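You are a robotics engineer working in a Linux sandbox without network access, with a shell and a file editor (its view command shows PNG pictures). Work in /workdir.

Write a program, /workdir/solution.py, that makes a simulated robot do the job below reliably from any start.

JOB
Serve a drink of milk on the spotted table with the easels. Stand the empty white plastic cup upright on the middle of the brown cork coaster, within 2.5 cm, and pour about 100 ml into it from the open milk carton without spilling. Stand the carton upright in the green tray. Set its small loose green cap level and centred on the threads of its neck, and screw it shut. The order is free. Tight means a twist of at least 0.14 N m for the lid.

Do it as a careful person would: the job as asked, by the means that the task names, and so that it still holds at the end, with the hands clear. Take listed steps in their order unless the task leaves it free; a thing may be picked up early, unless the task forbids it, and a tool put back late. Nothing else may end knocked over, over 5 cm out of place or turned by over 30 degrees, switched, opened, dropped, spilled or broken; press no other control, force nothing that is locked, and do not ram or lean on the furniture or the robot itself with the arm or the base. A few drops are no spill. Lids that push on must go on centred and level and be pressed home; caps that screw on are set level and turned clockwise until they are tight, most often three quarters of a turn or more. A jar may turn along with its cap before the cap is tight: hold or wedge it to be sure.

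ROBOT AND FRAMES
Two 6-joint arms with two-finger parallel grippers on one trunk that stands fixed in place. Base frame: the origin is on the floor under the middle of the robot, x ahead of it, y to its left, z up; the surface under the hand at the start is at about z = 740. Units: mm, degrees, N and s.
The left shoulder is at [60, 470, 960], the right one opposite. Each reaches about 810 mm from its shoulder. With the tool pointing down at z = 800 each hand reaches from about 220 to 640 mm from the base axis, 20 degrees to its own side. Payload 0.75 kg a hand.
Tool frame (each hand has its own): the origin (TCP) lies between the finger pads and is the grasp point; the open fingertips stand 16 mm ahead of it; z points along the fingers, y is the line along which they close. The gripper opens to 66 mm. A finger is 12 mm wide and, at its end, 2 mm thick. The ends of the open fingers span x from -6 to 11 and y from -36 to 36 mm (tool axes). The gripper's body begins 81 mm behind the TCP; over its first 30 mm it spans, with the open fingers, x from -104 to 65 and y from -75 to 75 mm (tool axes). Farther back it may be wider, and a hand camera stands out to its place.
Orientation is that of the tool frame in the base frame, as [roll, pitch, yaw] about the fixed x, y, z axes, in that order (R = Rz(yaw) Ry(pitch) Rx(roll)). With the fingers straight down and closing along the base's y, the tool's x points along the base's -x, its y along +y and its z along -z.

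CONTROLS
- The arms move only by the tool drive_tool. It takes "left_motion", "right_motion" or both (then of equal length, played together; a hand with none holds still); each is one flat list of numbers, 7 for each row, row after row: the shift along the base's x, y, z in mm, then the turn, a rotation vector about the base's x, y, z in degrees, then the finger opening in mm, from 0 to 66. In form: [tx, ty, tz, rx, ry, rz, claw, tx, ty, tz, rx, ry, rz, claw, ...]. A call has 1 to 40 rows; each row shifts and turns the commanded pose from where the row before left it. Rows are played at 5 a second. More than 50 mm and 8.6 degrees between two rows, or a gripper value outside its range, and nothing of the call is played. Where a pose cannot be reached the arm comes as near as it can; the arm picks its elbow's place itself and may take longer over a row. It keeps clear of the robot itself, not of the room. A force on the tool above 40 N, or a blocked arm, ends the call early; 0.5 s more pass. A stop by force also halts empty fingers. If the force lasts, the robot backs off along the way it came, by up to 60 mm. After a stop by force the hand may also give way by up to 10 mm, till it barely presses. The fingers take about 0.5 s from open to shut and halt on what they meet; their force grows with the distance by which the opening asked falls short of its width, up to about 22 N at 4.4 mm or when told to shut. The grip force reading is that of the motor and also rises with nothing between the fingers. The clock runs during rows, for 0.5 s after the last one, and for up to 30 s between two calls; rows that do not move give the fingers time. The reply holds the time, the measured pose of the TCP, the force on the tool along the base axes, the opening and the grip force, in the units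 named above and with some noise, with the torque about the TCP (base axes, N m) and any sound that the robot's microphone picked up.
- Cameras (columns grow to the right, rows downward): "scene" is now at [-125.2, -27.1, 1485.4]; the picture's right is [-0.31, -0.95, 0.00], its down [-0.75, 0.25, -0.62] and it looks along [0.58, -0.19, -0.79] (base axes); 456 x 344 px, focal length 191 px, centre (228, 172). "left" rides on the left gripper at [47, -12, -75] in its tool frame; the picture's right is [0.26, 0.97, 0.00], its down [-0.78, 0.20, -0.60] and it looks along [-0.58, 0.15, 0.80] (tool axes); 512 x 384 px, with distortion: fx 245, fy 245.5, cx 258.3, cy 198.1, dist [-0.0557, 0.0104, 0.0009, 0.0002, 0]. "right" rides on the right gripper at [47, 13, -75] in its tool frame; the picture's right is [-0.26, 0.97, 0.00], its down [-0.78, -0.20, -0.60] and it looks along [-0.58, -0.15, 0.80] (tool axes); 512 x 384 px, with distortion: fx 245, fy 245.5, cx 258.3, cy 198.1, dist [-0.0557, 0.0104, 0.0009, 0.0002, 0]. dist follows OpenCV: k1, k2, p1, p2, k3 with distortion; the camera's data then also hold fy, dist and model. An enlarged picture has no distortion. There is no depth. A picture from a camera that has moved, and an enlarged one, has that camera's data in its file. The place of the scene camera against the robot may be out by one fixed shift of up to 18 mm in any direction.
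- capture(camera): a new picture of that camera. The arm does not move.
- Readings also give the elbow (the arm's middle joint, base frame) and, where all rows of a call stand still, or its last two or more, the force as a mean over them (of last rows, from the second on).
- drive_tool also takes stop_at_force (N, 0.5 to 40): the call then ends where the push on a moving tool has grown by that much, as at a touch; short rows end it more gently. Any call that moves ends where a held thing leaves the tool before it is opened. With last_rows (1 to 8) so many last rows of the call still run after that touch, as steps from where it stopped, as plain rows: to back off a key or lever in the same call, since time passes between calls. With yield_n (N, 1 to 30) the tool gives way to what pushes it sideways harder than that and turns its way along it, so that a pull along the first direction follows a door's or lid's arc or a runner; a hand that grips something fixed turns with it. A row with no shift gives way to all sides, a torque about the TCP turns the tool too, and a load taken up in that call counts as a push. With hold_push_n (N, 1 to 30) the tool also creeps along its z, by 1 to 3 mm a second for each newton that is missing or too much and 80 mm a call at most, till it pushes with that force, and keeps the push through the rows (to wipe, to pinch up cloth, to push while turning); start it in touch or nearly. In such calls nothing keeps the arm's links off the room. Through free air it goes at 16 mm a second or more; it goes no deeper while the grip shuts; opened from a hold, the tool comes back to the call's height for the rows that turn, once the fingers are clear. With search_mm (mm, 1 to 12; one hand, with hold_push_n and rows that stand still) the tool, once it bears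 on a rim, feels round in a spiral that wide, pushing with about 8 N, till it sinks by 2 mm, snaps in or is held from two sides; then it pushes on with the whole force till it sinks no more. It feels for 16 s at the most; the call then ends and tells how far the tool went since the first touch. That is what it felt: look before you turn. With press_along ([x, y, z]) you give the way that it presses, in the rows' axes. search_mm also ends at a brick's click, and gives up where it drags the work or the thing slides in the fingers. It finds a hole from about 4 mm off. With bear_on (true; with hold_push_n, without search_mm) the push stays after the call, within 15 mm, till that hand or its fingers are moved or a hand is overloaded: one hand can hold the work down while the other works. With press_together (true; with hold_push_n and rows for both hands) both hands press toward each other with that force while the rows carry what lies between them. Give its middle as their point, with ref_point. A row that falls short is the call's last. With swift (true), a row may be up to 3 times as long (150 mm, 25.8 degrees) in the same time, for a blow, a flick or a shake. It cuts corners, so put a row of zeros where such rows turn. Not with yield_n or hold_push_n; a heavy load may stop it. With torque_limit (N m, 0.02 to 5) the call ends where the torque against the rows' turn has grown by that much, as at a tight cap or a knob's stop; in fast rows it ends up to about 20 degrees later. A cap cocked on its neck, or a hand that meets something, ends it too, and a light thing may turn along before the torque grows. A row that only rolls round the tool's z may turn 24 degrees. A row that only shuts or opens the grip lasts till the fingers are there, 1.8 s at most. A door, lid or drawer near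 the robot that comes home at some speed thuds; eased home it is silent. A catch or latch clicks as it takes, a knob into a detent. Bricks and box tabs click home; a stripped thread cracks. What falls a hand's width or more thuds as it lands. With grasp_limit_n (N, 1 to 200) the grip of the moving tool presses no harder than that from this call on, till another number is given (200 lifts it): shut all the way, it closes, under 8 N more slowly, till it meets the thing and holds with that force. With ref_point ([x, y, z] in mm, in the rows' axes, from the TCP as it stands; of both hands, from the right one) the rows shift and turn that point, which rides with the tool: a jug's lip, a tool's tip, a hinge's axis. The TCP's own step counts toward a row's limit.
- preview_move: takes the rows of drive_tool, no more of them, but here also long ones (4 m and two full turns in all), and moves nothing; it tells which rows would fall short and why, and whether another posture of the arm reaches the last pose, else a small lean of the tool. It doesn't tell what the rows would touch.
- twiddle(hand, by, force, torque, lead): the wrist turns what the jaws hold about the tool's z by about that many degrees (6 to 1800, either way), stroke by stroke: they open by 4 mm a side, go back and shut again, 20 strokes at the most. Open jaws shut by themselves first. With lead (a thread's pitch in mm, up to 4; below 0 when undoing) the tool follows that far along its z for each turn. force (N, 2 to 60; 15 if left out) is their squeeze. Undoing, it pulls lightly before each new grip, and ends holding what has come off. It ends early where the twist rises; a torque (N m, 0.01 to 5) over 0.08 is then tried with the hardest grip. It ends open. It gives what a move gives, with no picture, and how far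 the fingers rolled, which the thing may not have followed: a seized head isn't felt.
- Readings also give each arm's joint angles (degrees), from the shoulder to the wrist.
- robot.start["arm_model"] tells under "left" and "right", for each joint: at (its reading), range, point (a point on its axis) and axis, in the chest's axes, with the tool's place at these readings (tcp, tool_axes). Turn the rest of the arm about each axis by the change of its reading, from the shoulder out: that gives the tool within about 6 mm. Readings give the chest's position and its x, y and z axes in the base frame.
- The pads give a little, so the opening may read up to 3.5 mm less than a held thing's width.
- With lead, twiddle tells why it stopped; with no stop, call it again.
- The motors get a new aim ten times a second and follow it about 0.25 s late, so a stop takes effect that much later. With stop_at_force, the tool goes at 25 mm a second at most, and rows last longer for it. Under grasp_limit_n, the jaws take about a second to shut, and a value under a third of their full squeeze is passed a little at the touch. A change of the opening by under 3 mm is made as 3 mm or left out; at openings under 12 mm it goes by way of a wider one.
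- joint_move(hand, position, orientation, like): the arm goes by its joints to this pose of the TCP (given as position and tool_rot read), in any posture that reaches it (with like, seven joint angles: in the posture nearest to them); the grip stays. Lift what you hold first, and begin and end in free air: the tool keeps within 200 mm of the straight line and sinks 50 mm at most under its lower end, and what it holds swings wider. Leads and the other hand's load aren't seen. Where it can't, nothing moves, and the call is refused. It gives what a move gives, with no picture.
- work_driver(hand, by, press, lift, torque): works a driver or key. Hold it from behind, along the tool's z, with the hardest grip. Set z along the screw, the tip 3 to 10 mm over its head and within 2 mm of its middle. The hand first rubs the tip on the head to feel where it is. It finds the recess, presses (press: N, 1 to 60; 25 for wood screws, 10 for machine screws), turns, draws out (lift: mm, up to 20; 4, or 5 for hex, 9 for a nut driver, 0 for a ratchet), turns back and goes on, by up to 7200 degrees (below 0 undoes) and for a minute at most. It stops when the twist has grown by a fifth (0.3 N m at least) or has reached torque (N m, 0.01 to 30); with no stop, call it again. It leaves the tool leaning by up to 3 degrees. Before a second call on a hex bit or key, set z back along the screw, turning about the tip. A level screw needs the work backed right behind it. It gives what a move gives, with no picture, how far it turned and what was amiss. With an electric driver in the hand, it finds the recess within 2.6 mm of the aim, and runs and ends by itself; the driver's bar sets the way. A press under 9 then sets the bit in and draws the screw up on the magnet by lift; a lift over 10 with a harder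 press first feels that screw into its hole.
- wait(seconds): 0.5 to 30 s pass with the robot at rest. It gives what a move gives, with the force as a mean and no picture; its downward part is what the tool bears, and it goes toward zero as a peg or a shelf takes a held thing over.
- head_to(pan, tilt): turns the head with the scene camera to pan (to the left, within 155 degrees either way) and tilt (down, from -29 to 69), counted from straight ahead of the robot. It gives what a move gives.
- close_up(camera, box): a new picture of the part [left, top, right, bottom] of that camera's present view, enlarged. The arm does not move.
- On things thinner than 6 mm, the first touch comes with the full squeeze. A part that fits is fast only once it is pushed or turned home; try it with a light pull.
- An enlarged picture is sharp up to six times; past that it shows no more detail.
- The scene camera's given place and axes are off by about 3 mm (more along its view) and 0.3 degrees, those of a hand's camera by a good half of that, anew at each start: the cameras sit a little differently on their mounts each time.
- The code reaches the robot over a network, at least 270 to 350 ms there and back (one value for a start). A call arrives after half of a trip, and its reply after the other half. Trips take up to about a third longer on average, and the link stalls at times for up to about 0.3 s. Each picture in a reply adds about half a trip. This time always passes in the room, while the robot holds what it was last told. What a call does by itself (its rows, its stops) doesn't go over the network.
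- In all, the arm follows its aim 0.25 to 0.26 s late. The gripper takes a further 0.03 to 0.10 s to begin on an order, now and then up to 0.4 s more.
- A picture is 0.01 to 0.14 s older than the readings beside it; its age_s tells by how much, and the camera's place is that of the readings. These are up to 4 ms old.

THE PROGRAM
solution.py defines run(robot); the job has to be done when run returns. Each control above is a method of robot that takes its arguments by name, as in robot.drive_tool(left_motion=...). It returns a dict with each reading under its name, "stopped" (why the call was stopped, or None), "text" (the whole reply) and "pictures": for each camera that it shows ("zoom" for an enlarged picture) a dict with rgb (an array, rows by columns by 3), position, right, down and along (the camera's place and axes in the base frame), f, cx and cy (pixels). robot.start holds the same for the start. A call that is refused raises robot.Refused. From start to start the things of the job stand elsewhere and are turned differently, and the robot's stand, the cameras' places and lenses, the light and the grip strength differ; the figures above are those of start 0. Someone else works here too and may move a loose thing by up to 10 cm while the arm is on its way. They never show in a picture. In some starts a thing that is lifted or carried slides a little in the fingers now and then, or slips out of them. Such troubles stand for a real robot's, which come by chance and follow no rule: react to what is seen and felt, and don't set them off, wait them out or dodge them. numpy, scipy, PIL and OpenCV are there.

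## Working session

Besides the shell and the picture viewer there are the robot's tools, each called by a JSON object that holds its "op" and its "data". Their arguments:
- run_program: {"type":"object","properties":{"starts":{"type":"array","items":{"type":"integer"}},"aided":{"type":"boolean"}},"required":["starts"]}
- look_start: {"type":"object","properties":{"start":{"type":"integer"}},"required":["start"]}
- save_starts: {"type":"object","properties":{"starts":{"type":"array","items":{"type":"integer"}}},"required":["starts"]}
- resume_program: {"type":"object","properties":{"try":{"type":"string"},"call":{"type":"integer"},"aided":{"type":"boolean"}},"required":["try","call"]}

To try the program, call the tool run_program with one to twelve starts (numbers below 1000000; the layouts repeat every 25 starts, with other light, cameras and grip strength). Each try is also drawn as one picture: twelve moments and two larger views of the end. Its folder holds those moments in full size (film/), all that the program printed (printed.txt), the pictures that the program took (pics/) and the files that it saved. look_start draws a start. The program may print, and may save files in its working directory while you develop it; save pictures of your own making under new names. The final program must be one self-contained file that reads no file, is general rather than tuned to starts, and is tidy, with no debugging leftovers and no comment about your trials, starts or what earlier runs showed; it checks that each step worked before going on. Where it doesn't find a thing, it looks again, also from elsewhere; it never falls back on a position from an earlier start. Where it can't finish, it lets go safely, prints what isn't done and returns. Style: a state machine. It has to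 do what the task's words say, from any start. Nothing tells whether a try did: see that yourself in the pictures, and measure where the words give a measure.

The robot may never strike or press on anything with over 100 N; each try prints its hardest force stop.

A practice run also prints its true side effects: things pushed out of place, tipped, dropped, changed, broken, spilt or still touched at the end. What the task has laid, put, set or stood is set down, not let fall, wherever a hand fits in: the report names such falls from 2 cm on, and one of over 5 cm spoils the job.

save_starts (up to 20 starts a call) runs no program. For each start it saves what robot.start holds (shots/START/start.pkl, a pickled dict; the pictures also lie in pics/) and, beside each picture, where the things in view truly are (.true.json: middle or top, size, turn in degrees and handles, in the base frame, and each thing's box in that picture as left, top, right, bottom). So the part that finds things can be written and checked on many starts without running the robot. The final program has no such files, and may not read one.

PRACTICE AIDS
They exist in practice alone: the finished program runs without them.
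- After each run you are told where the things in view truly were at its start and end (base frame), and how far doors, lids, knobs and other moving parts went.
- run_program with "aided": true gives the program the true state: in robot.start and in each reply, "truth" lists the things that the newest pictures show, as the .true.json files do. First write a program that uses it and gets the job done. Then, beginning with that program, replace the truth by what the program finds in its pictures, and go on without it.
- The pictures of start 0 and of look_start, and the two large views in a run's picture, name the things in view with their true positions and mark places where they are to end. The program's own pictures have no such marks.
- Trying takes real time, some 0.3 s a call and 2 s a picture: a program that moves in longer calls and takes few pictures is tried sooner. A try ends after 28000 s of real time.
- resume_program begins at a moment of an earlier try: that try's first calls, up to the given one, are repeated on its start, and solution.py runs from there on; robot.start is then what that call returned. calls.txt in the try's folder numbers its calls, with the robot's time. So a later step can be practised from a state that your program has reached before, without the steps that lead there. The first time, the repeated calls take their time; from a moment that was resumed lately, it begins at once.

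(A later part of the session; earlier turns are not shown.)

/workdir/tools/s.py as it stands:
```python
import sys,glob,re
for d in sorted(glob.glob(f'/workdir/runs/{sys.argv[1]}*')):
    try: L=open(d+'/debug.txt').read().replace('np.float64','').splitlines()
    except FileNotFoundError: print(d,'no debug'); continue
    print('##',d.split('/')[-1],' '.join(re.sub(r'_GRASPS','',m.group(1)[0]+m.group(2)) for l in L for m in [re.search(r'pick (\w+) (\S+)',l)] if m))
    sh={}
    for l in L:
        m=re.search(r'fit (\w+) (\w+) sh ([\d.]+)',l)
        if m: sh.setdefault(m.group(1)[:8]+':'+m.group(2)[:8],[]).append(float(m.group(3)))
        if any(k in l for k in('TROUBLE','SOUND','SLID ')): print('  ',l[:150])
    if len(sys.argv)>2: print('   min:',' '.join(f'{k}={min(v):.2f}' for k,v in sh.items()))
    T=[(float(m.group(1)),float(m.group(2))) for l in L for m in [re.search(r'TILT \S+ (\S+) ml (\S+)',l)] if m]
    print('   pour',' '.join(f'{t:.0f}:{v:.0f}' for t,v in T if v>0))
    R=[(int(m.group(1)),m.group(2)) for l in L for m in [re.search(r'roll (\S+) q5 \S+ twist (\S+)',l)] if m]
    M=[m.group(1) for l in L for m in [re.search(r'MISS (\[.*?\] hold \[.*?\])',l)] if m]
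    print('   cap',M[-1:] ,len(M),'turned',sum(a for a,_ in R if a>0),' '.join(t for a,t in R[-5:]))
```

{"op": "run_program", "data": {"starts": [1,15,4,5,7,10], "aided": true}}

```text
start 1: the program ran to its end; ended at 549 s after 264 calls; force stops 0; side effects: long life carton tipped; picture: runs/033_start1/film.png
truly, at the start (base frame, mm): plastic cup middle [508.0, -62.0, 782.0], turned -14.0 degrees; cork coaster back middle [399.0, -140.0, 742.0], turned -123.0 degrees; long life milk carton middle [326.0, -18.0, 842.0], turned -125.0 degrees; finished tray top [390.0, 140.0, 744.0], turned -90.0 degrees; near table easel board middle [623.0, 278.0, 909.0], turned to 56.2 degrees (shut 20.0, open 80.0); flower painting middle [589.0, 328.0, 885.0], turned -90.0 degrees; lid middle [350.0, 270.0, 745.0], turned -180.0 degrees; finished work tray middle [390.0, 140.0, 752.0], turned -90.0 degrees; coloured pencil middle [328.0, -249.0, 744.0], turned -160.0 degrees; pencil sketch middle [455.0, -125.0, 740.0], its own corners [[446.0, 57.0, 740.0], [281.0, -73.0, 740.0], [464.0, -307.0, 741.0], [629.0, -177.0, 740.0]], 100% lying open
truly, at the end (base frame, mm): plastic cup middle [393.0, -102.0, 786.0], turned 8.0 degrees; cork coaster back middle [405.0, -144.0, 742.0], turned -130.0 degrees; long life milk carton middle [413.0, 210.0, 795.0], turned 156.0 degrees; lid middle [350.0, 270.0, 745.0], turned -180.0 degrees; pencil sketch middle [415.0, -585.0, 740.0], its own corners [[515.0, -485.0, 740.0], [305.0, -496.0, 740.0], [315.0, -685.0, 740.0], [525.0, -674.0, 740.0]], 100% lying open; blank canvas middle [603.0, -482.0, 952.0], turned -90.0 degrees; far table easel board middle [593.0, -472.0, 909.0], turned to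 56.2 degrees (shut 20.0, open 80.0); flower painting middle [589.0, 328.0, 885.0], turned -90.0 degrees; near table easel board middle [623.0, 278.0, 909.0], turned to 56.2 degrees (shut 20.0, open 80.0); finished work tray middle [390.0, 140.0, 752.0], turned -90.0 degrees
truly, parts that move: near table easel board turns from 20 (shut) to 80 (open) degrees: 56.2 at the start, 56.2 to 56.2 on the way, 56.2 at the end; far table easel board turns from 20 (shut) to 80 (open) degrees: 56.2 at the start, 56.2 to 56.2 on the way, 56.2 at the end; far table easel stay turns from -45 (shut) to 60 (open) degrees: 0.2 at the start, 0.2 to 0.2 on the way, 0.2 at the end
pour h100 s90 m13
stand_carton: the carton does not stand as it should
survey: the carton can't be found
survey: the carton can't be found
survey: the carton can't be found
survey: the carton can't be found
survey: the carton can't be found
Not done: the cup holds only 81 ml; the carton is not in the tray; the cap is not screwed on
calls 264 t 548.6 cpu 88

start 15: the program ran to its end; ended at 539 s after 277 calls; force stops 0; side effects: none; picture: runs/033_start15/film.png
truly, at the start (base frame, mm): plastic cup middle [620.0, -177.0, 782.0], turned 68.0 degrees; cork coaster back middle [515.0, -148.0, 742.0], turned 164.0 degrees; long life milk carton middle [574.0, -33.0, 842.0], turned 142.0 degrees; finished tray top [508.0, 149.0, 744.0], turned 88.0 degrees; finished work tray middle [508.0, 149.0, 752.0], turned 88.0 degrees; lid middle [450.0, 270.0, 745.0], turned -180.0 degrees; paint palette middle [500.0, -850.0, 745.0], turned -168.0 degrees; pencil sketch middle [515.0, -585.0, 740.0], its own corners [[615.0, -485.0, 740.0], [405.0, -496.0, 740.0], [415.0, -685.0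, 740.0], [625.0, -674.0, 740.0]], 100% lying open; flower painting middle [689.0, 328.0, 885.0], turned -90.0 degrees; near table easel board middle [723.0, 278.0, 909.0], turned to 56.2 degrees (shut 20.0, open 80.0)
truly, at the end (base frame, mm): plastic cup middle [524.0, -148.0, 786.0], turned 83.0 degrees; cork coaster back middle [516.0, -148.0, 742.0], turned 164.0 degrees; long life milk carton middle [481.0, 150.0, 845.0], turned 74.0 degrees; lid middle [481.0, 150.0, 945.0], turned 24.0 degrees; pencil sketch middle [515.0, -585.0, 740.0], its own corners [[615.0, -485.0, 740.0], [405.0, -496.0, 740.0], [415.0, -685.0, 740.0], [625.0, -674.0, 740.0]], 100% lying open
truly, parts that move: near table easel board turns from 20 (shut) to 80 (open) degrees: 56.2 at the start, 56.2 to 56.2 on the way, 56.2 at the end; far table easel board turns from 20 (shut) to 80 (open) degrees: 56.2 at the start, 56.2 to 56.2 on the way, 56.2 at the end; far table easel stay turns from -45 (shut) to 60 (open) degrees: 0.2 at the start, 0.2 to 0.2 on the way, 0.2 at the end
take_cup: the cup is not in front of the hand
pour h90 s25 m25
Done: 99 ml served, carton shut and in the tray.
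calls 277 t 536.4 cpu 75

start 4: the program ran to its end; ended at 274 s after 131 calls; force stops 0; side effects: none; picture: runs/033_start4/film.png
truly, at the start (base frame, mm): plastic cup middle [526.0, -126.0, 782.0], turned -43.0 degrees; cork coaster back middle [415.0, -107.0, 742.0], turned -88.0 degrees; long life milk carton middle [384.0, 17.0, 842.0], turned 65.0 degrees; finished tray top [390.0, 190.0, 744.0], turned -90.0 degrees; finished work tray middle [390.0, 190.0, 752.0], turned -90.0 degrees; coloured pencil middle [328.0, -199.0, 744.0], turned -160.0 degrees; lid middle [350.0, 320.0, 745.0], turned -180.0 degrees; pencil sketch middle [455.0, -75.0, 740.0], its own corners [[446.0, 107.0, 740.0], [281.0, -23.0, 740.0], [464.0, -257.0, 741.0], [629.0, -127.0, 740.0]], 100% lying open; near table easel board middle [623.0, 328.0, 909.0], turned to 56.2 degrees (shut 20.0, open 80.0); flower painting middle [589.0, 378.0, 885.0], turned -90.0 degrees
truly, at the end (base frame, mm): plastic cup middle [417.0, -101.0, 786.0], turned -34.0 degrees; cork coaster back middle [415.0, -108.0, 742.0], turned -90.0 degrees; long life milk carton middle [316.0, 38.0, 842.0], turned 75.0 degrees; finished tray top [390.0, 190.0, 744.0], turned -90.0 degrees; lid middle [350.0, 320.0, 745.0], turned -180.0 degrees; pencil sketch middle [415.0, -535.0, 740.0], its own corners [[515.0, -435.0, 740.0], [305.0, -446.0, 740.0], [315.0, -635.0, 740.0], [525.0, -624.0, 740.0]], 100% lying open; blank canvas middle [603.0, -432.0, 952.0], turned -90.0 degrees; far table easel board middle [593.0, -422.0, 909.0], turned to 56.2 degrees (shut 20.0, open 80.0); flower painting middle [589.0, 378.0, 885.0], turned -90.0 degrees; finished work tray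 middle [390.0, 190.0, 752.0], turned -90.0 degrees; near table easel board middle [623.0, 328.0, 909.0], turned to 56.2 degrees (shut 20.0, open 80.0); paint palette middle [400.0, -800.0, 745.0], turned -168.0 degrees
truly, parts that move: near table easel board turns from 20 (shut) to 80 (open) degrees: 56.2 at the start, 56.2 to 56.2 on the way, 56.2 at the end; far table easel board turns from 20 (shut) to 80 (open) degrees: 56.2 at the start, 56.2 to 56.2 on the way, 56.2 at the end; far table easel stay turns from -45 (shut) to 60 (open) degrees: 0.2 at the start, 0.2 to 0.2 on the way, 0.2 at the end
take_carton: it found no way there; nothing moved
take_carton: it found no way there; nothing moved
take_carton: it found no way there; nothing moved
take_carton: it found no way there; nothing moved
take_carton: it found no way there; nothing moved
take_carton: it found no way there; nothing moved
take_carton: it found no way there; nothing moved
take_carton: it found no way there; nothing moved
Not done: the cup holds only 0 ml; the carton is not in the tray; the cap is not screwed on
calls 123 t 270.7 cpu 118

start 5: the program ran to its end; ended at 517 s after 256 calls; force stops 0; side effects: none; picture: runs/033_start5/film.png
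truly, at the start (base frame, mm): plastic cup middle [478.0, -186.0, 782.0], turned -51.0 degrees; cork coaster back middle [253.0, -240.0, 742.0], turned -71.0 degrees; long life milk carton middle [324.0, -129.0, 842.0], turned 4.0 degrees; finished tray top [290.0, 40.0, 744.0], turned -90.0 degrees; finished work tray middle [290.0, 40.0, 752.0], turned -90.0 degrees; near table easel board middle [523.0, 178.0, 909.0], turned to 56.2 degrees (shut 20.0, open 80.0); flower painting middle [489.0, 228.0, 885.0], turned -90.0 degrees; lid middle [250.0, 170.0, 745.0], turned -180.0 degrees; blank canvas middle [504.0, -582.0, 952.0], turned -90.0 degrees; far table easel board middle [493.0, -572.0, 909.0], turned to 56.2 degrees (shut 20.0, open 80.0); near table easel stay middle [541.0, 178.0, 800.0], turned to 0.2 degrees (shut -45.0, open 60.0); pencil sketch middle [355.0, -225.0, 740.0], its own corners [[346.0, -43.0, 740.0], [181.0, -173.0, 740.0], [364.0, -407.0, 741.0], [529.0, -277.0, 740.0]], 100% lying open; coloured pencil middle [228.0, -349.0, 744.0], turned -160.0 degrees
truly, at the end (base frame, mm): plastic cup middle [252.0, -240.0, 786.0], turned -18.0 degrees; cork coaster back middle [254.0, -239.0, 742.0], turned -72.0 degrees; long life milk carton middle [288.0, 18.0, 845.0], turned -84.0 degrees; blank canvas middle [503.0, -582.0, 952.0], turned -90.0 degrees; far table easel board middle [493.0, -572.0, 909.0], turned to 56.2 degrees (shut 20.0, open 80.0); pencil sketch middle [315.0, -685.0, 740.0], its own corners [[415.0, -585.0, 740.0], [205.0, -596.0, 740.0], [215.0, -785.0, 740.0], [425.0, -774.0, 740.0]], 100% lying open; flower painting middle [489.0, 228.0, 885.0], turned -90.0 degrees; lid middle [288.0, 18.0, 945.0],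 turned 57.0 degrees; coloured pencil middle [228.0, -349.0, 744.0], turned -160.0 degrees; near table easel board middle [523.0, 178.0, 909.0], turned to 56.2 degrees (shut 20.0, open 80.0)
truly, parts that move: near table easel board turns from 20 (shut) to 80 (open) degrees: 56.2 at the start, 56.2 to 56.2 on the way, 56.2 at the end; far table easel board turns from 20 (shut) to 80 (open) degrees: 56.2 at the start, 56.2 to 56.2 on the way, 56.2 at the end; near table easel stay turns from -45 (shut) to 60 (open) degrees: 0.2 at the start, 0.2 to 0.2 on the way, 0.2 at the end; far table easel stay turns from -45 (shut) to 60 (open) degrees: 0.2 at the start, 0.2 to 0.2 on the way, 0.2 at the end
pour h180 s75 m25
Done: 95 ml served, carton shut and in the tray.
calls 256 t 514.2 cpu 143

start 7: the program ran to its end; ended at 484 s after 251 calls; force stops 0; side effects: none; picture: runs/033_start7/film.png
truly, at the start (base frame, mm): plastic cup middle [435.0, -205.0, 782.0], turned 101.0 degrees; cork coaster back middle [316.0, -247.0, 742.0], turned 7.0 degrees; long life milk carton middle [301.0, -107.0, 842.0], turned 36.0 degrees; finished tray top [340.0, 40.0, 744.0], turned -90.0 degrees; finished work tray middle [340.0, 40.0, 752.0], turned -90.0 degrees; lid middle [300.0, 170.0, 745.0], turned -180.0 degrees; pencil sketch middle [405.0, -225.0, 740.0], its own corners [[396.0, -43.0, 740.0], [231.0, -173.0, 741.0], [414.0, -407.0, 741.0], [579.0, -277.0, 740.0]], 100% lying open; coloured pencil middle [278.0, -349.0, 744.0], turned -160.0 degrees; near table easel board middle [573.0, 178.0, 909.0], turned to 56.2 degrees (shut 20.0, open 80.0); flower painting middle [539.0, 228.0, 885.0], turned -90.0 degrees; blank canvas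 middle [554.0, -582.0, 952.0], turned -90.0 degrees; far table easel board middle [543.0, -572.0, 909.0], turned to 56.2 degrees (shut 20.0, open 80.0)
truly, at the end (base frame, mm): plastic cup middle [317.0, -249.0, 786.0], turned 99.0 degrees; cork coaster back middle [315.0, -250.0, 742.0], turned 2.0 degrees; long life milk carton middle [311.0, 22.0, 845.0], turned -106.0 degrees; blank canvas middle [553.0, -582.0, 952.0], turned -90.0 degrees; far table easel board middle [543.0, -572.0, 909.0], turned to 56.2 degrees (shut 20.0, open 80.0); pencil sketch middle [365.0, -685.0, 740.0], its own corners [[465.0, -585.0, 740.0], [255.0, -596.0, 740.0], [265.0, -785.0, 740.0], [475.0, -774.0, 740.0]], 100% lying open; flower painting middle [539.0, 228.0, 885.0], turned -90.0 degrees; coloured pencil middle [278.0, -349.0, 744.0], turned -160.0 degrees; lid middle [311.0, 22.0, 945.0], turned -169.0 degrees; near table easel board middle [573.0, 178.0, 909.0], turned to 56.2 degrees (shut 20.0, open 80.0)
truly, parts that move: near table easel board turns from 20 (shut) to 80 (open) degrees: 56.2 at the start, 56.2 to 56.2 on the way, 56.2 at the end; far table easel board turns from 20 (shut) to 80 (open) degrees: 56.2 at the start, 56.2 to 56.2 on the way, 56.2 at the end; far table easel stay turns from -45 (shut) to 60 (open) degrees: 0.2 at the start, 0.2 to 0.2 on the way, 0.2 at the end; near table easel stay turns from -45 (shut) to 60 (open) degrees: 0.2 at the start, 0.2 to 0.2 on the way, 0.2 at the end
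pour h180 s75 m17
Done: 97 ml served, carton shut and in the tray.
calls 251 t 481.4 cpu 57

start 10: the program ran to its end; ended at 599 s after 282 calls; force stops 0; side effects: water cup tipped; spilled 124 ml or g; pencil was pushed out of place; something was spilt; picture: runs/033_start10/film.png
truly, at the start (base frame, mm): plastic cup middle [537.0, -93.0, 782.0], turned -178.0 degrees; cork coaster back middle [388.0, -150.0, 742.0], turned 1.0 degrees; long life milk carton middle [323.0, -31.0, 842.0], turned -81.0 degrees; finished tray top [340.0, 140.0, 744.0], turned -90.0 degrees; finished work tray middle [340.0, 140.0, 752.0], turned -90.0 degrees; near table easel board middle [573.0, 278.0, 909.0], turned to 56.2 degrees (shut 20.0, open 80.0); pencil sketch middle [405.0, -125.0, 740.0], its own corners [[396.0, 57.0, 740.0], [231.0, -73.0, 740.0], [414.0, -307.0, 741.0], [579.0, -177.0, 740.0]], 100% lying open; flower painting middle [539.0, 328.0, 885.0], turned -90.0 degrees; lid middle [300.0, 270.0, 745.0], turned -180.0 degrees; coloured pencil middle [278.0, -249.0, 744.0], turned -160.0 degrees; far table easel board middle [543.0, -472.0, 909.0], turned to 56.2 degrees (shut 20.0, open 80.0); blank canvas middle [554.0, -482.0, 952.0], turned -90.0 degrees
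truly, at the end (base frame, mm): plastic cup middle [361.0, -276.0, 775.0], turned 130.0 degrees; cork coaster back middle [385.0, -170.0, 744.0], turned 23.0 degrees; long life milk carton middle [334.0, -222.0, 844.0], turned -155.0 degrees; finished tray top [340.0, 140.0, 744.0], turned -90.0 degrees; blank canvas middle [553.0, -482.0, 952.0], turned -90.0 degrees; far table easel board middle [543.0, -472.0, 909.0], turned to 56.2 degrees (shut 20.0, open 80.0); pencil sketch middle [365.0, -585.0, 740.0], its own corners [[465.0, -485.0, 740.0], [255.0, -496.0, 740.0], [265.0, -685.0, 740.0], [475.0, -674.0, 740.0]], 100% lying open; lid middle [300.0, 270.0, 745.0], turned -180.0 degrees; flower painting middle [539.0, 328.0, 885.0], turned -90.0 degrees; coloured pencil middle [218.0, -350.0, 743.0], turned 108.0 degrees; near table easel board middle [573.0, 278.0, 909.0], turned to 56.2 degrees (shut 20.0, open 80.0); far table easel stay middle [561.0, -472.0, 800.0], turned to 0.2 degrees (shut -45.0, open 60.0); finished work tray middle [340.0, 140.0, 752.0], turned -90.0 degrees
truly, parts that move: near table easel board turns from 20 (shut) to 80 (open) degrees: 56.2 at the start, 56.2 to 56.2 on the way, 56.2 at the end; far table easel board turns from 20 (shut) to 80 (open) degrees: 56.2 at the start, 56.2 to 56.2 on the way, 56.2 at the end; near table easel stay turns from -45 (shut) to 60 (open) degrees: 0.2 at the start, 0.2 to 0.2 on the way, 0.2 at the end; far table easel stay turns from -45 (shut) to 60 (open) degrees: 0.2 at the start, 0.2 to 0.2 on the way, 0.2 at the end
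pour h90 s0 m22
survey: the cup can't be found
survey: the cup can't be found
survey: the cup can't be found
survey: the cup can't be found
survey: the cup can't be found
Not done: the cup is not on the coaster; the cup holds only 0 ml; the carton is not in the tray; the cap is not screwed on
calls 282 t 599.3 cpu 87
```

```bash
cd /workdir; python tools/s.py 033 x | cut -c1-420; for s in 1 10; do echo "#### $s"; sed -n '/== pour/,$p' runs/033_start$s/debug.txt | grep -E "LOAD|TILT|fit CARTON tilt|MOVED|STOP|==|pour P" | cut -c1-190 | awk 'NR<8 || (NR%5==0 && NR<110)' | head -34; done
```

```text
## 033_start1 rTOP[1] rRIM[0] rSIDE[1]
   [174 328]   LOAD carton slide 9.1 SLID tilt 65 [ 425.5 -224.8  962.1] ([401.0, -254.0, 1000.0], -172.0, 66)
   [177 335]   LOAD carton slide 9.1 SLID tilt 1 [372.6 153.8 996.3] ([384.0, 94.0, 1000.0], -137.0, 1)
   [184 352] !! TROUBLE the carton does not stand as it should
   [202 401] !! TROUBLE the carton can't be found
   [217 437] !! TROUBLE the carton can't be found
   [232 474] !! TROUBLE the carton can't be found
   [247 510] !! TROUBLE the carton can't be found
   [262 546] !! TROUBLE the carton can't be found
   min: CARTON:confirm=0.00 CUP:confirm=0.78 TRAY:confirm=0.48 COASTER:confirm=0.80 CAP:confirm=0.97 CARTON:aim=0.75 CARTON:checkset=0.08 CUP:aim=0.52 CUP:checkset=0.41 CARTON_B:aim=0.76 CARTON:checkpou=0.88 CARTON:tiltpou=0.17 CARTON:checksta=0.07
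   pour 95:75 96:23 98:18 99:18 100:69 103:67 105:75 107:80 107:80 108:80 109:81 96:80 96:81
   cap [] 0 turned 0 
## 033_start10 rTOP[1] rRIM[0] rSIDE[1]
   [27 82]   LOAD carton slide 9.5 SLID tilt 0 [394.8  -7.8 861.8] ([393.0, -4.0, 861.0], -165.0, 0)
   [182 361]   LOAD carton slide 16.6 SLID tilt 66 [ 390.  -267.   931.3] ([348.0, -290.0, 1008.0], -100.0, 67)
   [185 371]   LOAD carton slide 16.6 SLID tilt 1 [400.7  -6.  950.8] ([310.0, 16.0, 958.0], -169.0, 3)
   [216 448] !! TROUBLE the cup can't be found
   [232 485] !! TROUBLE the cup can't be found
   [248 522] !! TROUBLE the cup can't be found
   [264 559] !! TROUBLE the cup can't be found
   [280 596] !! TROUBLE the cup can't be found
   min: CARTON:confirm=0.00 CUP:confirm=0.25 TRAY:confirm=0.64 COASTER:confirm=0.90 CAP:confirm=1.00 CARTON:aim=0.65 CARTON:checkset=0.00 CUP:aim=0.69 CUP:checkset=0.22 CARTON_B:aim=0.81 CARTON:checkpou=0.93 CARTON:tiltpou=0.03
   pour 
   cap [] 0 turned 0 
## 033_start15 lSIDE[1] rRIM[0] rRIM[0] rSIDE[1] lCAP[0]
   [52 123] !! TROUBLE the cup is not in front of the hand
   [222 435]   LOAD cap slide 3.5 SLID tilt 0 [472.4 149.7 971.2] ([478.0, 145.0, 970.0], -69.0, 3)
   min: CARTON:confirm=0.79 CUP:confirm=0.81 TRAY:confirm=0.58 COASTER:confirm=0.80 CAP:confirm=0.95 CARTON_B:aim=0.72 CARTON:checkset=0.80 CUP:aim=0.31 CUP:checkset=0.72 CARTON:checkpou=0.87 CARTON:tiltpou=0.12 CARTON:checksta=0.92 CAP:aim=0.95 CAP:checksea=0.11 CAP:measure_=0.60 CARTON:measure_=0.83
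   pour 102:40 103:48 104:58 105:89 105:91 91:88 91:88 105:101 106:106 92:99 92:99
   cap ['[-0.   0.2  5.1] hold [ 0.9 -0.1 20.8]'] 3 turned 271 0.03 0.07 0.14 0.26 0.3
## 033_start4 lTOP[4] rRIM[0] rSIDE[0] rSIDE[0] rSIDE[0] rSIDE[0] rSIDE[0] rSIDE[0] rSIDE[0] rSIDE[0]
   min: CARTON:confirm=0.83 CUP:confirm=0.84 TRAY:confirm=0.64 COASTER:confirm=0.85 CAP:confirm=0.97 CARTON:aim=0.78 CARTON:checkset=0.72 CUP:aim=0.53 CUP:checkset=0.34
   pour 
   cap [] 0 turned 0 
## 033_start5 rTOP[0] rRIM[4] rSIDE[0] lCAP[0]
   min: CARTON:confirm=0.70 CUP:confirm=0.81 TRAY:confirm=0.64 COASTER:confirm=0.62 CAP:confirm=1.00 CARTON:aim=0.83 CARTON:checkset=0.94 CUP:aim=0.75 CUP:checkset=0.78 CARTON_B:aim=0.82 CARTON:checkpou=0.80 CARTON:tiltpou=0.09 CARTON:checksta=0.81 CAP:aim=0.98 CAP:checksea=0.69 CAP:measure_=0.12 CARTON:measure_=0.69
   pour 98:11 98:32 99:45 99:56 100:60 100:76 101:82 101:88 102:95 88:97 88:95
   cap ['[-0.4 -0.4  5.1] hold [ 0.9  0.2 16.7]'] 6 turned 271 0.06 -0.03 0.13 0.29 0.31
## 033_start7 rTOP[0] rRIM[4] rSIDE[0] lCAP[0]
   min: CARTON:confirm=0.72 CUP:confirm=0.84 TRAY:confirm=0.63 COASTER:confirm=0.64 CAP:confirm=1.00 CARTON:aim=0.74 CARTON:checkset=0.86 CUP:aim=0.71 CUP:checkset=0.58 CARTON_B:aim=0.79 CARTON:checkpou=0.91 CARTON:tiltpou=0.67 CARTON:checksta=0.92 CAP:aim=1.00 CAP:checksea=0.76 CAP:measure_=0.53 CARTON:measure_=0.69
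   pour 97:22 98:40 98:54 98:70 99:82 98:89 99:97 85:97 85:97
   cap ['[-0.8  0.2  5.2] hold [-2.1  0.8 25.1]'] 3 turned 296 0.12 0.18 0.14 0.3 0.4
#### 1
[84 196] == pour cpu 52
[88 204]   LOAD carton slide 4.3  tilt 0 [362.8  -5.7 948.1] ([364.0, -18.0, 947.0], -150.0, 0)
[91 211]   LOAD carton slide 5.5  tilt 66 [ 423.3 -228.9  917.3] ([423.0, -240.0, 918.0], -170.0, 66)
[92 211]   pour Pour(merit=np.float64(12.97070357721546), bonus=np.float64(7.53398479759926), heading=100, side=90, ready=array([  56.4,   30. ,  131.4, -115.1,   74.7,   96.4]))
[94 215]   fit CARTON tiltpou sh 0.91 d [-0.7 -0.3 -0.3  0.   0.1 -0. ] mid [ 423.4 -222.6  882.5] 10 66 true ([424.0, -234.0, 882.0], -169.0, 65)
[94 215]   TILT 66.0 65.6 ml 0.0
[96 219]   fit CARTON tiltpou sh 0.77 d [-0.4 -0.  -0.  -0.1  0.3  0.1] mid [ 424.4 -230.   867.5] 10 77 true ([425.0, -241.0, 867.0], -170.0, 77)
[98 222]   TILT 77.9 77.9 ml 0.0
[104 229]   fit CARTON tiltpou sh 0.70 d [ 0.  -0.3 -0.2 -0.1  0.1  0.2] mid [ 424.8 -230.3  860.1] 10 81 true ([425.0, -242.0, 860.0], -170.0, 81)
[108 234]   TILT 82.4 82.6 ml 0.0
[114 242]   fit CARTON tiltpou sh 0.66 d [-0.7 -0.6 -1.5  0.   0.9 -0.3] mid [ 425.8 -231.2  860.1] 10 85 true ([426.0, -242.0, 861.0], -170.0, 85)
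[118 247]   fit CARTON tiltpou sh 0.66 d [ 0.  -0.  -0.4  0.   0.1 -0.1] mid [ 425.5 -231.1  863.6] 10 87 true ([422.0, -242.0, 868.0], -169.0, 87)
[122 252]   TILT 88.7 88.5 ml 0.0
[126 257]   fit CARTON tiltpou sh 0.64 d [ 5.1 -0.8  5.   0.3  0.2  0.1] mid [ 429.4 -231.3  861. ] 10 91 true ([421.0, -240.0, 872.0], -170.0, 91)
[128 259]   fit CARTON tiltpou sh 0.65 d [ 2.8 -0.8  3.   0.1 -0.4  0.2] mid [ 426.6 -230.1  864.6] 10 92 true ([419.0, -239.0, 875.0], -169.0, 92)
[130 262]   fit CARTON tiltpou sh 0.62 d [ 0.3  0.5  0.5  0.1 -0.6  0.3] mid [ 426.  -230.4  869.5] 10 93 true ([421.0, -240.0, 877.0], -170.0, 93)
[130 262]   TILT 92.3 92.4 ml 0.0
[132 265]   fit CARTON tiltpou sh 0.21 d [-2.9 -1.8 -2.3 -1.9 -0.7  0.1] mid [ 420.9 -231.6  836.1] 10 95 true ([414.0, -238.0, 884.0], -170.0, 94)
[134 267]   fit CARTON tiltpou sh 0.59 d [ 8.4 -2.2  8.4  0.4  0.4 -0.2] mid [ 434.3 -231.4  863. ] 10 94 true ([415.0, -238.0, 887.0], -170.0, 95)
[136 270]   fit CARTON tiltpou sh 0.62 d [ 5.4 -0.8  5.1  0.1  0.5 -0.2] mid [ 430.6 -228.2  867.6] 10 95 true ([415.0, -235.0, 888.0], -169.0, 96)
[138 273]   fit CARTON tiltpou sh 0.60 d [ 3.1 -0.2  3.3 -0.1 -0.   0.1] mid [ 426.9 -229.3  874.9] 10 96 true ([404.0, -235.0, 902.0], -170.0, 97)
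[140 275]   fit CARTON tiltpou sh 0.62 d [ 0.1  0.6  0.5 -0.1 -0.2  0.1] mid [ 424.2 -227.4  878.9] 10 96 true ([402.0, -233.0, 906.0], -170.0, 97)
[140 275]   TILT 96.6 96.3 ml 23.0
[142 278]   fit CARTON tiltpou sh 0.22 d [-0.7 -3.1 -0.  -0.8 -0.8 -3. ] mid [ 429.9 -230.2  849.8] 7 99 true ([402.0, -232.0, 907.0], -170.0, 99)
[144 280]   fit CARTON tiltpou sh 0.40 d [ 5.3 -1.4  5.   1.2  0.8 -0.4] mid [ 430.4 -228.1  869.5] 10 98 true ([402.0, -231.0, 909.0], -170.0, 100)
[146 283]   fit CARTON tiltpou sh 0.46 d [ 0.7  2.3  0.3 -0.2  0.1 -0.1] mid [ 425.8 -223.   883.5] 10 101 true ([402.0, -229.0, 910.0], -169.0, 101)
[146 283]   TILT 100.5 100.5 ml 69.1
#### 10
[86 207] == pour cpu 55
[90 215]   LOAD carton slide 4.7  tilt 0 [398.3  -7.5 946.7] ([394.0, -4.0, 948.0], -165.0, 0)
[94 228]   LOAD carton slide 6.1  tilt 65 [ 389.6 -271.4  938.3] ([390.0, -269.0, 937.0], -90.0, 65)
[95 228]   pour Pour(merit=np.float64(22.25609756097561), bonus=np.float64(4.635751399243896), heading=90, side=0, ready=array([ 27.9,  10.6, 107.3,   7.1,  58.9, -65.5]))
[97 233]   fit CARTON tiltpou sh 0.93 d [-4.1  4.6 -3.3  5.  -0.8 -0.7] mid [ 387.4 -265.2  899.9] 88 61 true ([392.0, -263.0, 892.0], -90.0, 60)
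[97 233]   TILT 66.0 61.0 ml 0.0
[99 238]   fit CARTON tiltpou sh 0.78 d [-0.4 -2.1 -1.1  0.6  0.2 -0. ] mid [ 390.9 -270.2  880.3] 92 76 true ([395.0, -268.0, 873.0], -86.0, 76)
[101 241]   TILT 77.9 77.8 ml 0.0
[107 249]   fit CARTON tiltpou sh 0.72 d [ 0.1 -0.9 -0.5  0.1  0.  -0. ] mid [ 392.  -270.1  874. ] 89 80 true ([396.0, -268.0, 867.0], -87.0, 80)
[111 254]   TILT 82.4 82.2 ml 0.0
[117 262]   fit CARTON tiltpou sh 0.66 d [ 0.1 -1.6 -0.2  0.2 -0.   0.1] mid [ 391.8 -271.8  876.7] 90 85 true ([396.0, -270.0, 870.0], -82.0, 84)
[121 267]   fit CARTON tiltpou sh 0.52 d [ 0.5  0.  -0.1  0.2  0.2  0.2] mid [ 392.7 -270.9  877.3] 93 87 true ([394.0, -268.0, 874.0], -84.0, 86)
[121 267]   TILT 86.9 86.5 ml 0.0
[123 270]   fit CARTON tiltpou sh 0.24 d [ 0.8 -2.5  1.3  0.3  0.6 -1.6] mid [ 395.4 -272.   852.2] 106 88 true ([391.0, -266.0, 879.0], -87.0, 88)
[125 273]   fit CARTON tiltpou sh 0.54 d [ 8.8 -2.9  8.7  0.4  0.7  0.3] mid [ 398.3 -273.7  865.4] 129 89 true ([380.0, -265.0, 887.0], -92.0, 89)
[127 277]   fit CARTON tiltpou sh 0.50 d [ 5.4 -1.   5.8  0.8  1.4  0.3] mid [ 396.9 -270.5  876. ] 143 89 true ([374.0, -260.0, 902.0], 175.0, 90)
[129 279]   fit CARTON tiltpou sh 0.49 d [3.  0.1 2.7 0.1 0.1 0.3] mid [ 395.9 -269.5  882.7] -65 90 true ([375.0, -259.0, 906.0], 157.0, 91)
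[131 282]   fit CARTON tiltpou sh 0.52 d [-0.1  0.4  0.  -0.2 -0.2  0.1] mid [ 391.1 -268.4  883.1] -90 91 true ([368.0, -257.0, 910.0], 124.0, 92)
[131 282]   TILT 91.4 91.3 ml 0.0
[133 285]   fit CARTON tiltpou sh 0.26 d [ 2.3 -4.5  3.  -0.2 -0.1 -2.1] mid [ 398.4 -273.2  860.5] -85 93 true ([368.0, -257.0, 913.0], 120.0, 93)
[135 288]   fit CARTON tiltpou sh 0.47 d [ 8.2 -2.4  8.2 -0.   0.3  0. ] mid [ 400.1 -271.   871.6] -101 93 true ([360.0, -254.0, 921.0], 117.0, 94)
[137 291]   fit CARTON tiltpou sh 0.46 d [ 4.7 -0.8  4.5  0.   0.3 -0. ] mid [ 395.5 -269.9  880.4] -93 94 true ([359.0, -254.0, 925.0], 115.0, 95)
[139 294]   fit CARTON tiltpou sh 0.48 d [ 2.   0.6  1.7 -0.2 -0.  -0. ] mid [ 394.9 -267.   886.8] -89 95 true ([360.0, -252.0, 928.0], 113.0, 95)
[141 297]   fit CARTON tiltpou sh 0.50 d [-0.2  2.2 -0.5  0.2  0.6 -0.1] mid [ 391.3 -266.4  893.9] -94 95 true ([359.0, -252.0, 930.0], 111.0, 96)
[141 297]   TILT 95.9 95.5 ml 0.0
[143 299]   fit CARTON tiltpou sh 0.38 d [ 3.5 -5.2  4.5 -0.3 -0.1 -1.8] mid [ 398.2 -271.8  867.1] -91 97 true ([359.0, -252.0, 928.0], 110.0, 98)
[145 302]   fit CARTON tiltpou sh 0.38 d [ 2.  -3.8  2.6 -0.2  0.1 -1.7] mid [ 397.  -270.9  875.9] -92 98 true ([360.0, -252.0, 930.0], 108.0, 99)
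```

```bash
cd /workdir; sed -n '/== take_carton/,$p' runs/033_start4/debug.txt | head -12 | cut -c1-200; grep -n "joint_move" runs/033_start4/calls.txt | head; grep -h jump runs/033_start*/debug.txt | grep -v "^\[[12] " | cut -c1-140; for s in 5 7 15; do echo "### $s"; sed -n '/== seat_cap/,/== screw_cap/p' runs/033_start$s/debug.txt | grep -E "LOAD|MISS|fit CAP" | cut -c1-180; done
```

```text
[67 152] == take_carton cpu 44
[67 152]   pick right SIDE_GRASPS[0] yaw 75 merit 21 [ 54.9  45.3 110.4 -23.3 -62.4   9.4]
[67 152] == recover cpu 53
[69 167] == survey cpu 53
[70 167]   fit CARTON confirm sh 0.86 d [-0. -0.  0.  0. -0. -0.] mid [307.6  41.5 841.8] -105 0 true ([316.0, 38.0, 842.0], 75.0, 0)
[71 167]   fit CUP confirm sh 0.86 d [ 0.  -0.1 -0.  -0.   0.   0.8] mid [408.9 -98.6 785.5] 82 0 true ([417.0, -101.0, 786.0], -34.0, 0)
[71 167]   in_sight tray 0.85
[72 167]   fit TRAY confirm sh 0.64 d [ 0. -0. -0. -0.  0. -0.] mid [383.9 192.7 752.5] 0 0 true ([390.0, 190.0, 752.0], -90.0, 0)
[72 167]   in_sight coaster 0.8
[73 167]   fit COASTER confirm sh 0.87 d [-0. -0.  0. -0. -0. -0.] mid [ 406.6 -106.1  742. ] 0 0 true ([415.0, -108.0, 742.0], -90.0, 0)
[74 167]   fit CAP confirm sh 0.97 d [-0.   0.  -0.   0.  -0.  -0.1] mid [341.5 323.1 745.5] 0 0 true ([350.0, 320.0, 745.0], -180.0, 0)
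[74 167] == take_carton cpu 53
1:1 4.3 s joint_move
2:2 6.3 s joint_move
[12 50]   jump l [ 22.9 -32.3 115.6  -0.3  96.7  22.9] -> [ 42.7  35.1  93.7  13.  -12.5  -6.3]
[15 53]   jump l [ 42.6  33.5  93.9  13.4 -12.   -6.7] -> [ 45.8  45.6  90.3  15.1 -29.6 -10.9]
[42 110]   jump l [ 28.1  42.3  97.9 -80.8 -60.8  41.6] -> [ 18.7 -30.1 114.1   0.   96.1  18.7]
[70 173]   jump r [ 27.9  -6.9 113.6 -19.7  36.1 -10.3] -> [ 33.6  26.5 114.3 -38.6 -20.5   5.6]
[250 512]   jump r [ 38.5  43.  110.  -70.9 -76.2  24.7] -> [  5.6 -21.7 110.9 -35.4   9.4  -1.3]
[251 514]   jump r [  5.9 -21.4 110.6 -36.3   9.3  -0.4] -> [-27.4 -26.9 111.9   0.   95.  -27.4]
[70 169]   jump r [-26.3 -25.8 110.7   0.1  94.5 -26.4] -> [  3.4 -12.8 106.2 -38.8   9.4   3.6]
[71 171]   jump r [  3.1 -13.8 106.4 -38.1  10.1   3. ] -> [ 29.4  39.6  99.8 -73.  -65.5  29.9]
[245 477]   jump r [ 38.7  30.3 125.3 -31.9 -50.8 -11.5] -> [  7.7 -13.4 118.4 -15.9  21.8 -19. ]
### 5
[187 390]   fit CAP checksea sh 0.72 d [ 0.9  0.1 -0.5  0.  -0.   0. ] mid [254.  178.8 819.1] -139 0 true ([252.0, 168.0, 820.0], -180.0, 1)
[187 390]   LOAD cap slide -0.8  tilt 0 [253.1 178.7 819.6] ([252.0, 168.0, 820.0], -180.0, 1)
[190 403]   fit CAP checksea sh 0.69 d [-1.2  0.2  0.8 -0.  -0.  -0. ] mid [287.5  35.8 974.6] 15 0 true ([285.0, 25.0, 974.0], -25.0, 0)
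[190 403]   LOAD cap slide -0.8  tilt 0 [288.8  35.5 973.9] ([285.0, 25.0, 974.0], -25.0, 0)
[192 403]   fit CAP measure_cap sh 0.73 d [-0.7  0.4 -1.1  0.  -0.  -0. ] mid [288.   35.9 972.9] 15 0 true ([285.0, 25.0, 974.0], -25.0, 0)
[192 403]   MISS [ -0.7  -0.5 -20.1] hold [ 0.6  0.2 17.8]
[200 415]   fit CAP measure_cap sh 0.86 d [-0.4 -0.1  1.2  0.  -0.   0. ] mid [286.6  35.5 965.6] 15 0 true ([284.0, 24.0, 966.0], -26.0, 0)
[200 415]   MISS [  0.3  -0.  -12.3] hold [ 1.   0.1 16.6]
[209 430]   fit CAP measure_cap sh 0.54 d [ 0.   0.  -0.2  0.  -0.   0. ] mid [287.7  33.7 952.8] 15 1 true ([285.0, 23.0, 953.0], -25.0, 1)
[209 430]   fit CAP measure_cap sh 0.52 d [ 0.2  0.1  5.3  0.  -0.   0. ] mid [287.9  33.8 952.3] 15 1 true ([285.0, 23.0, 953.0], -25.0, 1)
[209 430]   fit CAP measure_cap sh 0.52 d [ 0.5  0.2 10.7  0.  -0.   0. ] mid [288.2  33.9 951.7] 15 1 true ([285.0, 23.0, 953.0], -25.0, 1)
[209 430]   fit CAP measure_cap sh 0.31 d [ 4.4  3.1  6.   0.   0.  -0. ] mid [292.1  36.8 938.9] 15 1 true ([285.0, 23.0, 953.0], -25.0, 1)
[209 430]   fit CAP measure_cap sh 0.12 d [-3.3 -0.5 -1.7 -0.  -0.  -0. ] mid [284.4  33.1 922.2] 15 1 true ([285.0, 23.0, 953.0], -25.0, 1)
[209 430]   MISS [-0.5  1.7  0.3] hold [ 1.   0.2 16.7]
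[212 434]   fit CAP measure_cap sh 0.81 d [-0.   0.2 -0.1  0.  -0.   0. ] mid [288.7  32.1 967.4] 15 1 true ([286.0, 21.0, 968.0], -25.0, 1)
[212 434]   MISS [ -1.5   3.4 -14.1] hold [ 1.   0.3 16.9]
[221 447]   fit CAP measure_cap sh 0.85 d [-0.1 -0.2  0.6  0.  -0.   0. ] mid [286.3  35.3 966.3] 15 0 true ([284.0, 24.0, 966.0], -26.0, 0)
[221 447]   MISS [  0.5   0.3 -12.7] hold [ 1.1  0.2 16.3]
[226 454]   fit CAP measure_cap sh 0.54 d [ 0.1  0.  -0.4  0.  -0.  -0. ] mid [287.5  35.7 948.1] 15 0 true ([285.0, 25.0, 948.0], -25.0, 0)
[226 454]   fit CAP measure_cap sh 0.53 d [ 0.6  0.3  4.3  0.  -0.   0. ] mid [288.   36.  946.8] 15 0 true ([285.0, 25.0, 948.0], -25.0, 0)
[226 454]   fit CAP measure_cap sh 0.47 d [2.2 1.7 4.6 0.  0.  0. ] mid [289.6  37.4 941.1] 15 0 true ([285.0, 25.0, 948.0], -25.0, 0)
[226 454]   fit CAP measure_cap sh 0.30 d [ 4.6  2.9  5.3 -0.   0.   0. ] mid [292.   38.6 933.8] 15 0 true ([285.0, 25.0, 948.0], -25.0, 0)
[226 454]   fit CAP measure_cap sh 0.12 d [-3.6 -2.9 -0.5  0.  -0.  -0. ] mid [283.8  32.8 919. ] 15 0 true ([285.0, 25.0, 948.0], -25.0, 0)
[226 454]   MISS [-0.4 -0.4  5.1] hold [ 0.9  0.2 16.7]
### 7
[188 362]   fit CAP checksea sh 1.00 d [-0.   0.2 -0.2  0.  -0.   0. ] mid [297.2 178.9 974.7] 79 0 true ([300.0, 170.0, 975.0], 180.0, 0)
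[188 362]   LOAD cap slide 0.4  tilt 0 [297.2 178.8 974.9] ([300.0, 170.0, 975.0], 180.0, 0)
[190 368]   fit CAP checksea sh 0.76 d [-0.1 -0.1  0.3 -0.  -0.   0. ] mid [305.8  31.9 976.8] 15 0 true ([308.0, 24.0, 977.0], 116.0, 0)
[190 368]   LOAD cap slide 0.4  tilt 0 [305.8  32.  976.5] ([308.0, 24.0, 977.0], 116.0, 0)
[192 368]   fit CAP measure_cap sh 0.78 d [ 0.2  0.1 -0.6  0.  -0.   0. ] mid [306.1  32.1 975.9] 15 0 true ([308.0, 24.0, 977.0], 116.0, 0)
[192 368]   MISS [  1.3  -1.  -23.5] hold [-0.1  0.2 18.6]
[196 375]   fit CAP measure_cap sh 0.79 d [-0.1 -0.1  0.4  0.  -0.   0. ] mid [307.2  30.7 964.4] 15 0 true ([309.0, 22.0, 965.0], 116.0, 0)
[196 375]   MISS [  0.1   0.4 -11.9] hold [-0.   0.1 18.2]
[202 384]   fit CAP measure_cap sh 0.53 d [ 0.  -0.  -0.1  0.  -0.   0. ] mid [308.2  30.4 951.5] 15 1 true ([310.0, 23.0, 948.0], 115.0, 0)
[202 384]   fit CAP measure_cap sh 0.62 d [ 1.9  1.2 -0.8  0.  -0.   0. ] mid [310.   31.6 944.7] 15 1 true ([310.0, 23.0, 948.0], 115.0, 0)
[202 384]   MISS [-0.8  0.2  5.2] hold [-2.1  0.8 25.1]
### 15
[220 426]   fit CAP checksea sh 0.64 d [-0.7  0.3 -0.1  0.   0.  -0. ] mid [443.4 274.7 895.8] -119 0 true ([450.0, 269.0, 896.0], -180.0, 0)
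[220 426]   fit CAP checksea sh 0.59 d [-1.2 -0.6  4.  -0.   0.  -0. ] mid [442.8 273.8 893.9] -119 0 true ([450.0, 269.0, 896.0], -180.0, 0)
[220 426]   fit CAP checksea sh 0.45 d [-2.  -2.   5.8 -0.  -0.   0. ] mid [442.1 272.4 889.7] -119 0 true ([450.0, 269.0, 896.0], -180.0, 0)
[220 426]   fit CAP checksea sh 0.24 d [-3.3 -5.7  2.6  0.  -0.  -0. ] mid [440.7 268.7 878.5] -119 0 true ([450.0, 269.0, 896.0], -180.0, 0)
[220 426]   fit CAP checksea sh 0.11 d [-1.2 -4.3  1.3  0.   0.  -0. ] mid [442.9 270.2 868.1] -119 0 true ([450.0, 269.0, 896.0], -180.0, 0)
[220 426]   LOAD cap slide 0.1  tilt 0 [444.  274.4 895.9] ([450.0, 269.0, 896.0], -180.0, 0)
[222 435]   fit CAP checksea sh 0.76 d [-1.1 -0.8 -3.4 -0.   0.   0. ] mid [472.4 149.7 971.2] -10 0 true ([478.0, 145.0, 970.0], -69.0, 3)
[222 435]   LOAD cap slide 3.5 SLID tilt 0 [472.4 149.7 971.2] ([478.0, 145.0, 970.0], -69.0, 3)
[224 435]   fit CAP measure_cap sh 0.73 d [ 0.2 -0.  -0.2 -0.   0.1  0. ] mid [472.9 149.4 970.5] -10 0 true ([478.0, 145.0, 970.0], -69.0, 3)
[224 435]   MISS [  0.6   4.4 -16.7] hold [ 0.9  0.1 21.2]
[231 446]   fit CAP measure_cap sh 0.77 d [-0.5  0.1  1.  -0.   0.   0. ] mid [473.8 153.4 966.9] -10 0 true ([479.0, 150.0, 967.0], -69.0, 3)
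[231 446]   MISS [ -0.1   0.4 -13.1] hold [ 1.4  0.1 20.2]
[241 462]   fit CAP measure_cap sh 0.60 d [ 0.4 -0.2 -0.6 -0.  -0.  -0. ] mid [474.1 153.6 948.5] -10 0 true ([479.0, 150.0, 948.0], -69.0, 0)
[241 462]   MISS [-0.   0.2  5.1] hold [ 0.9 -0.1 20.8]
```

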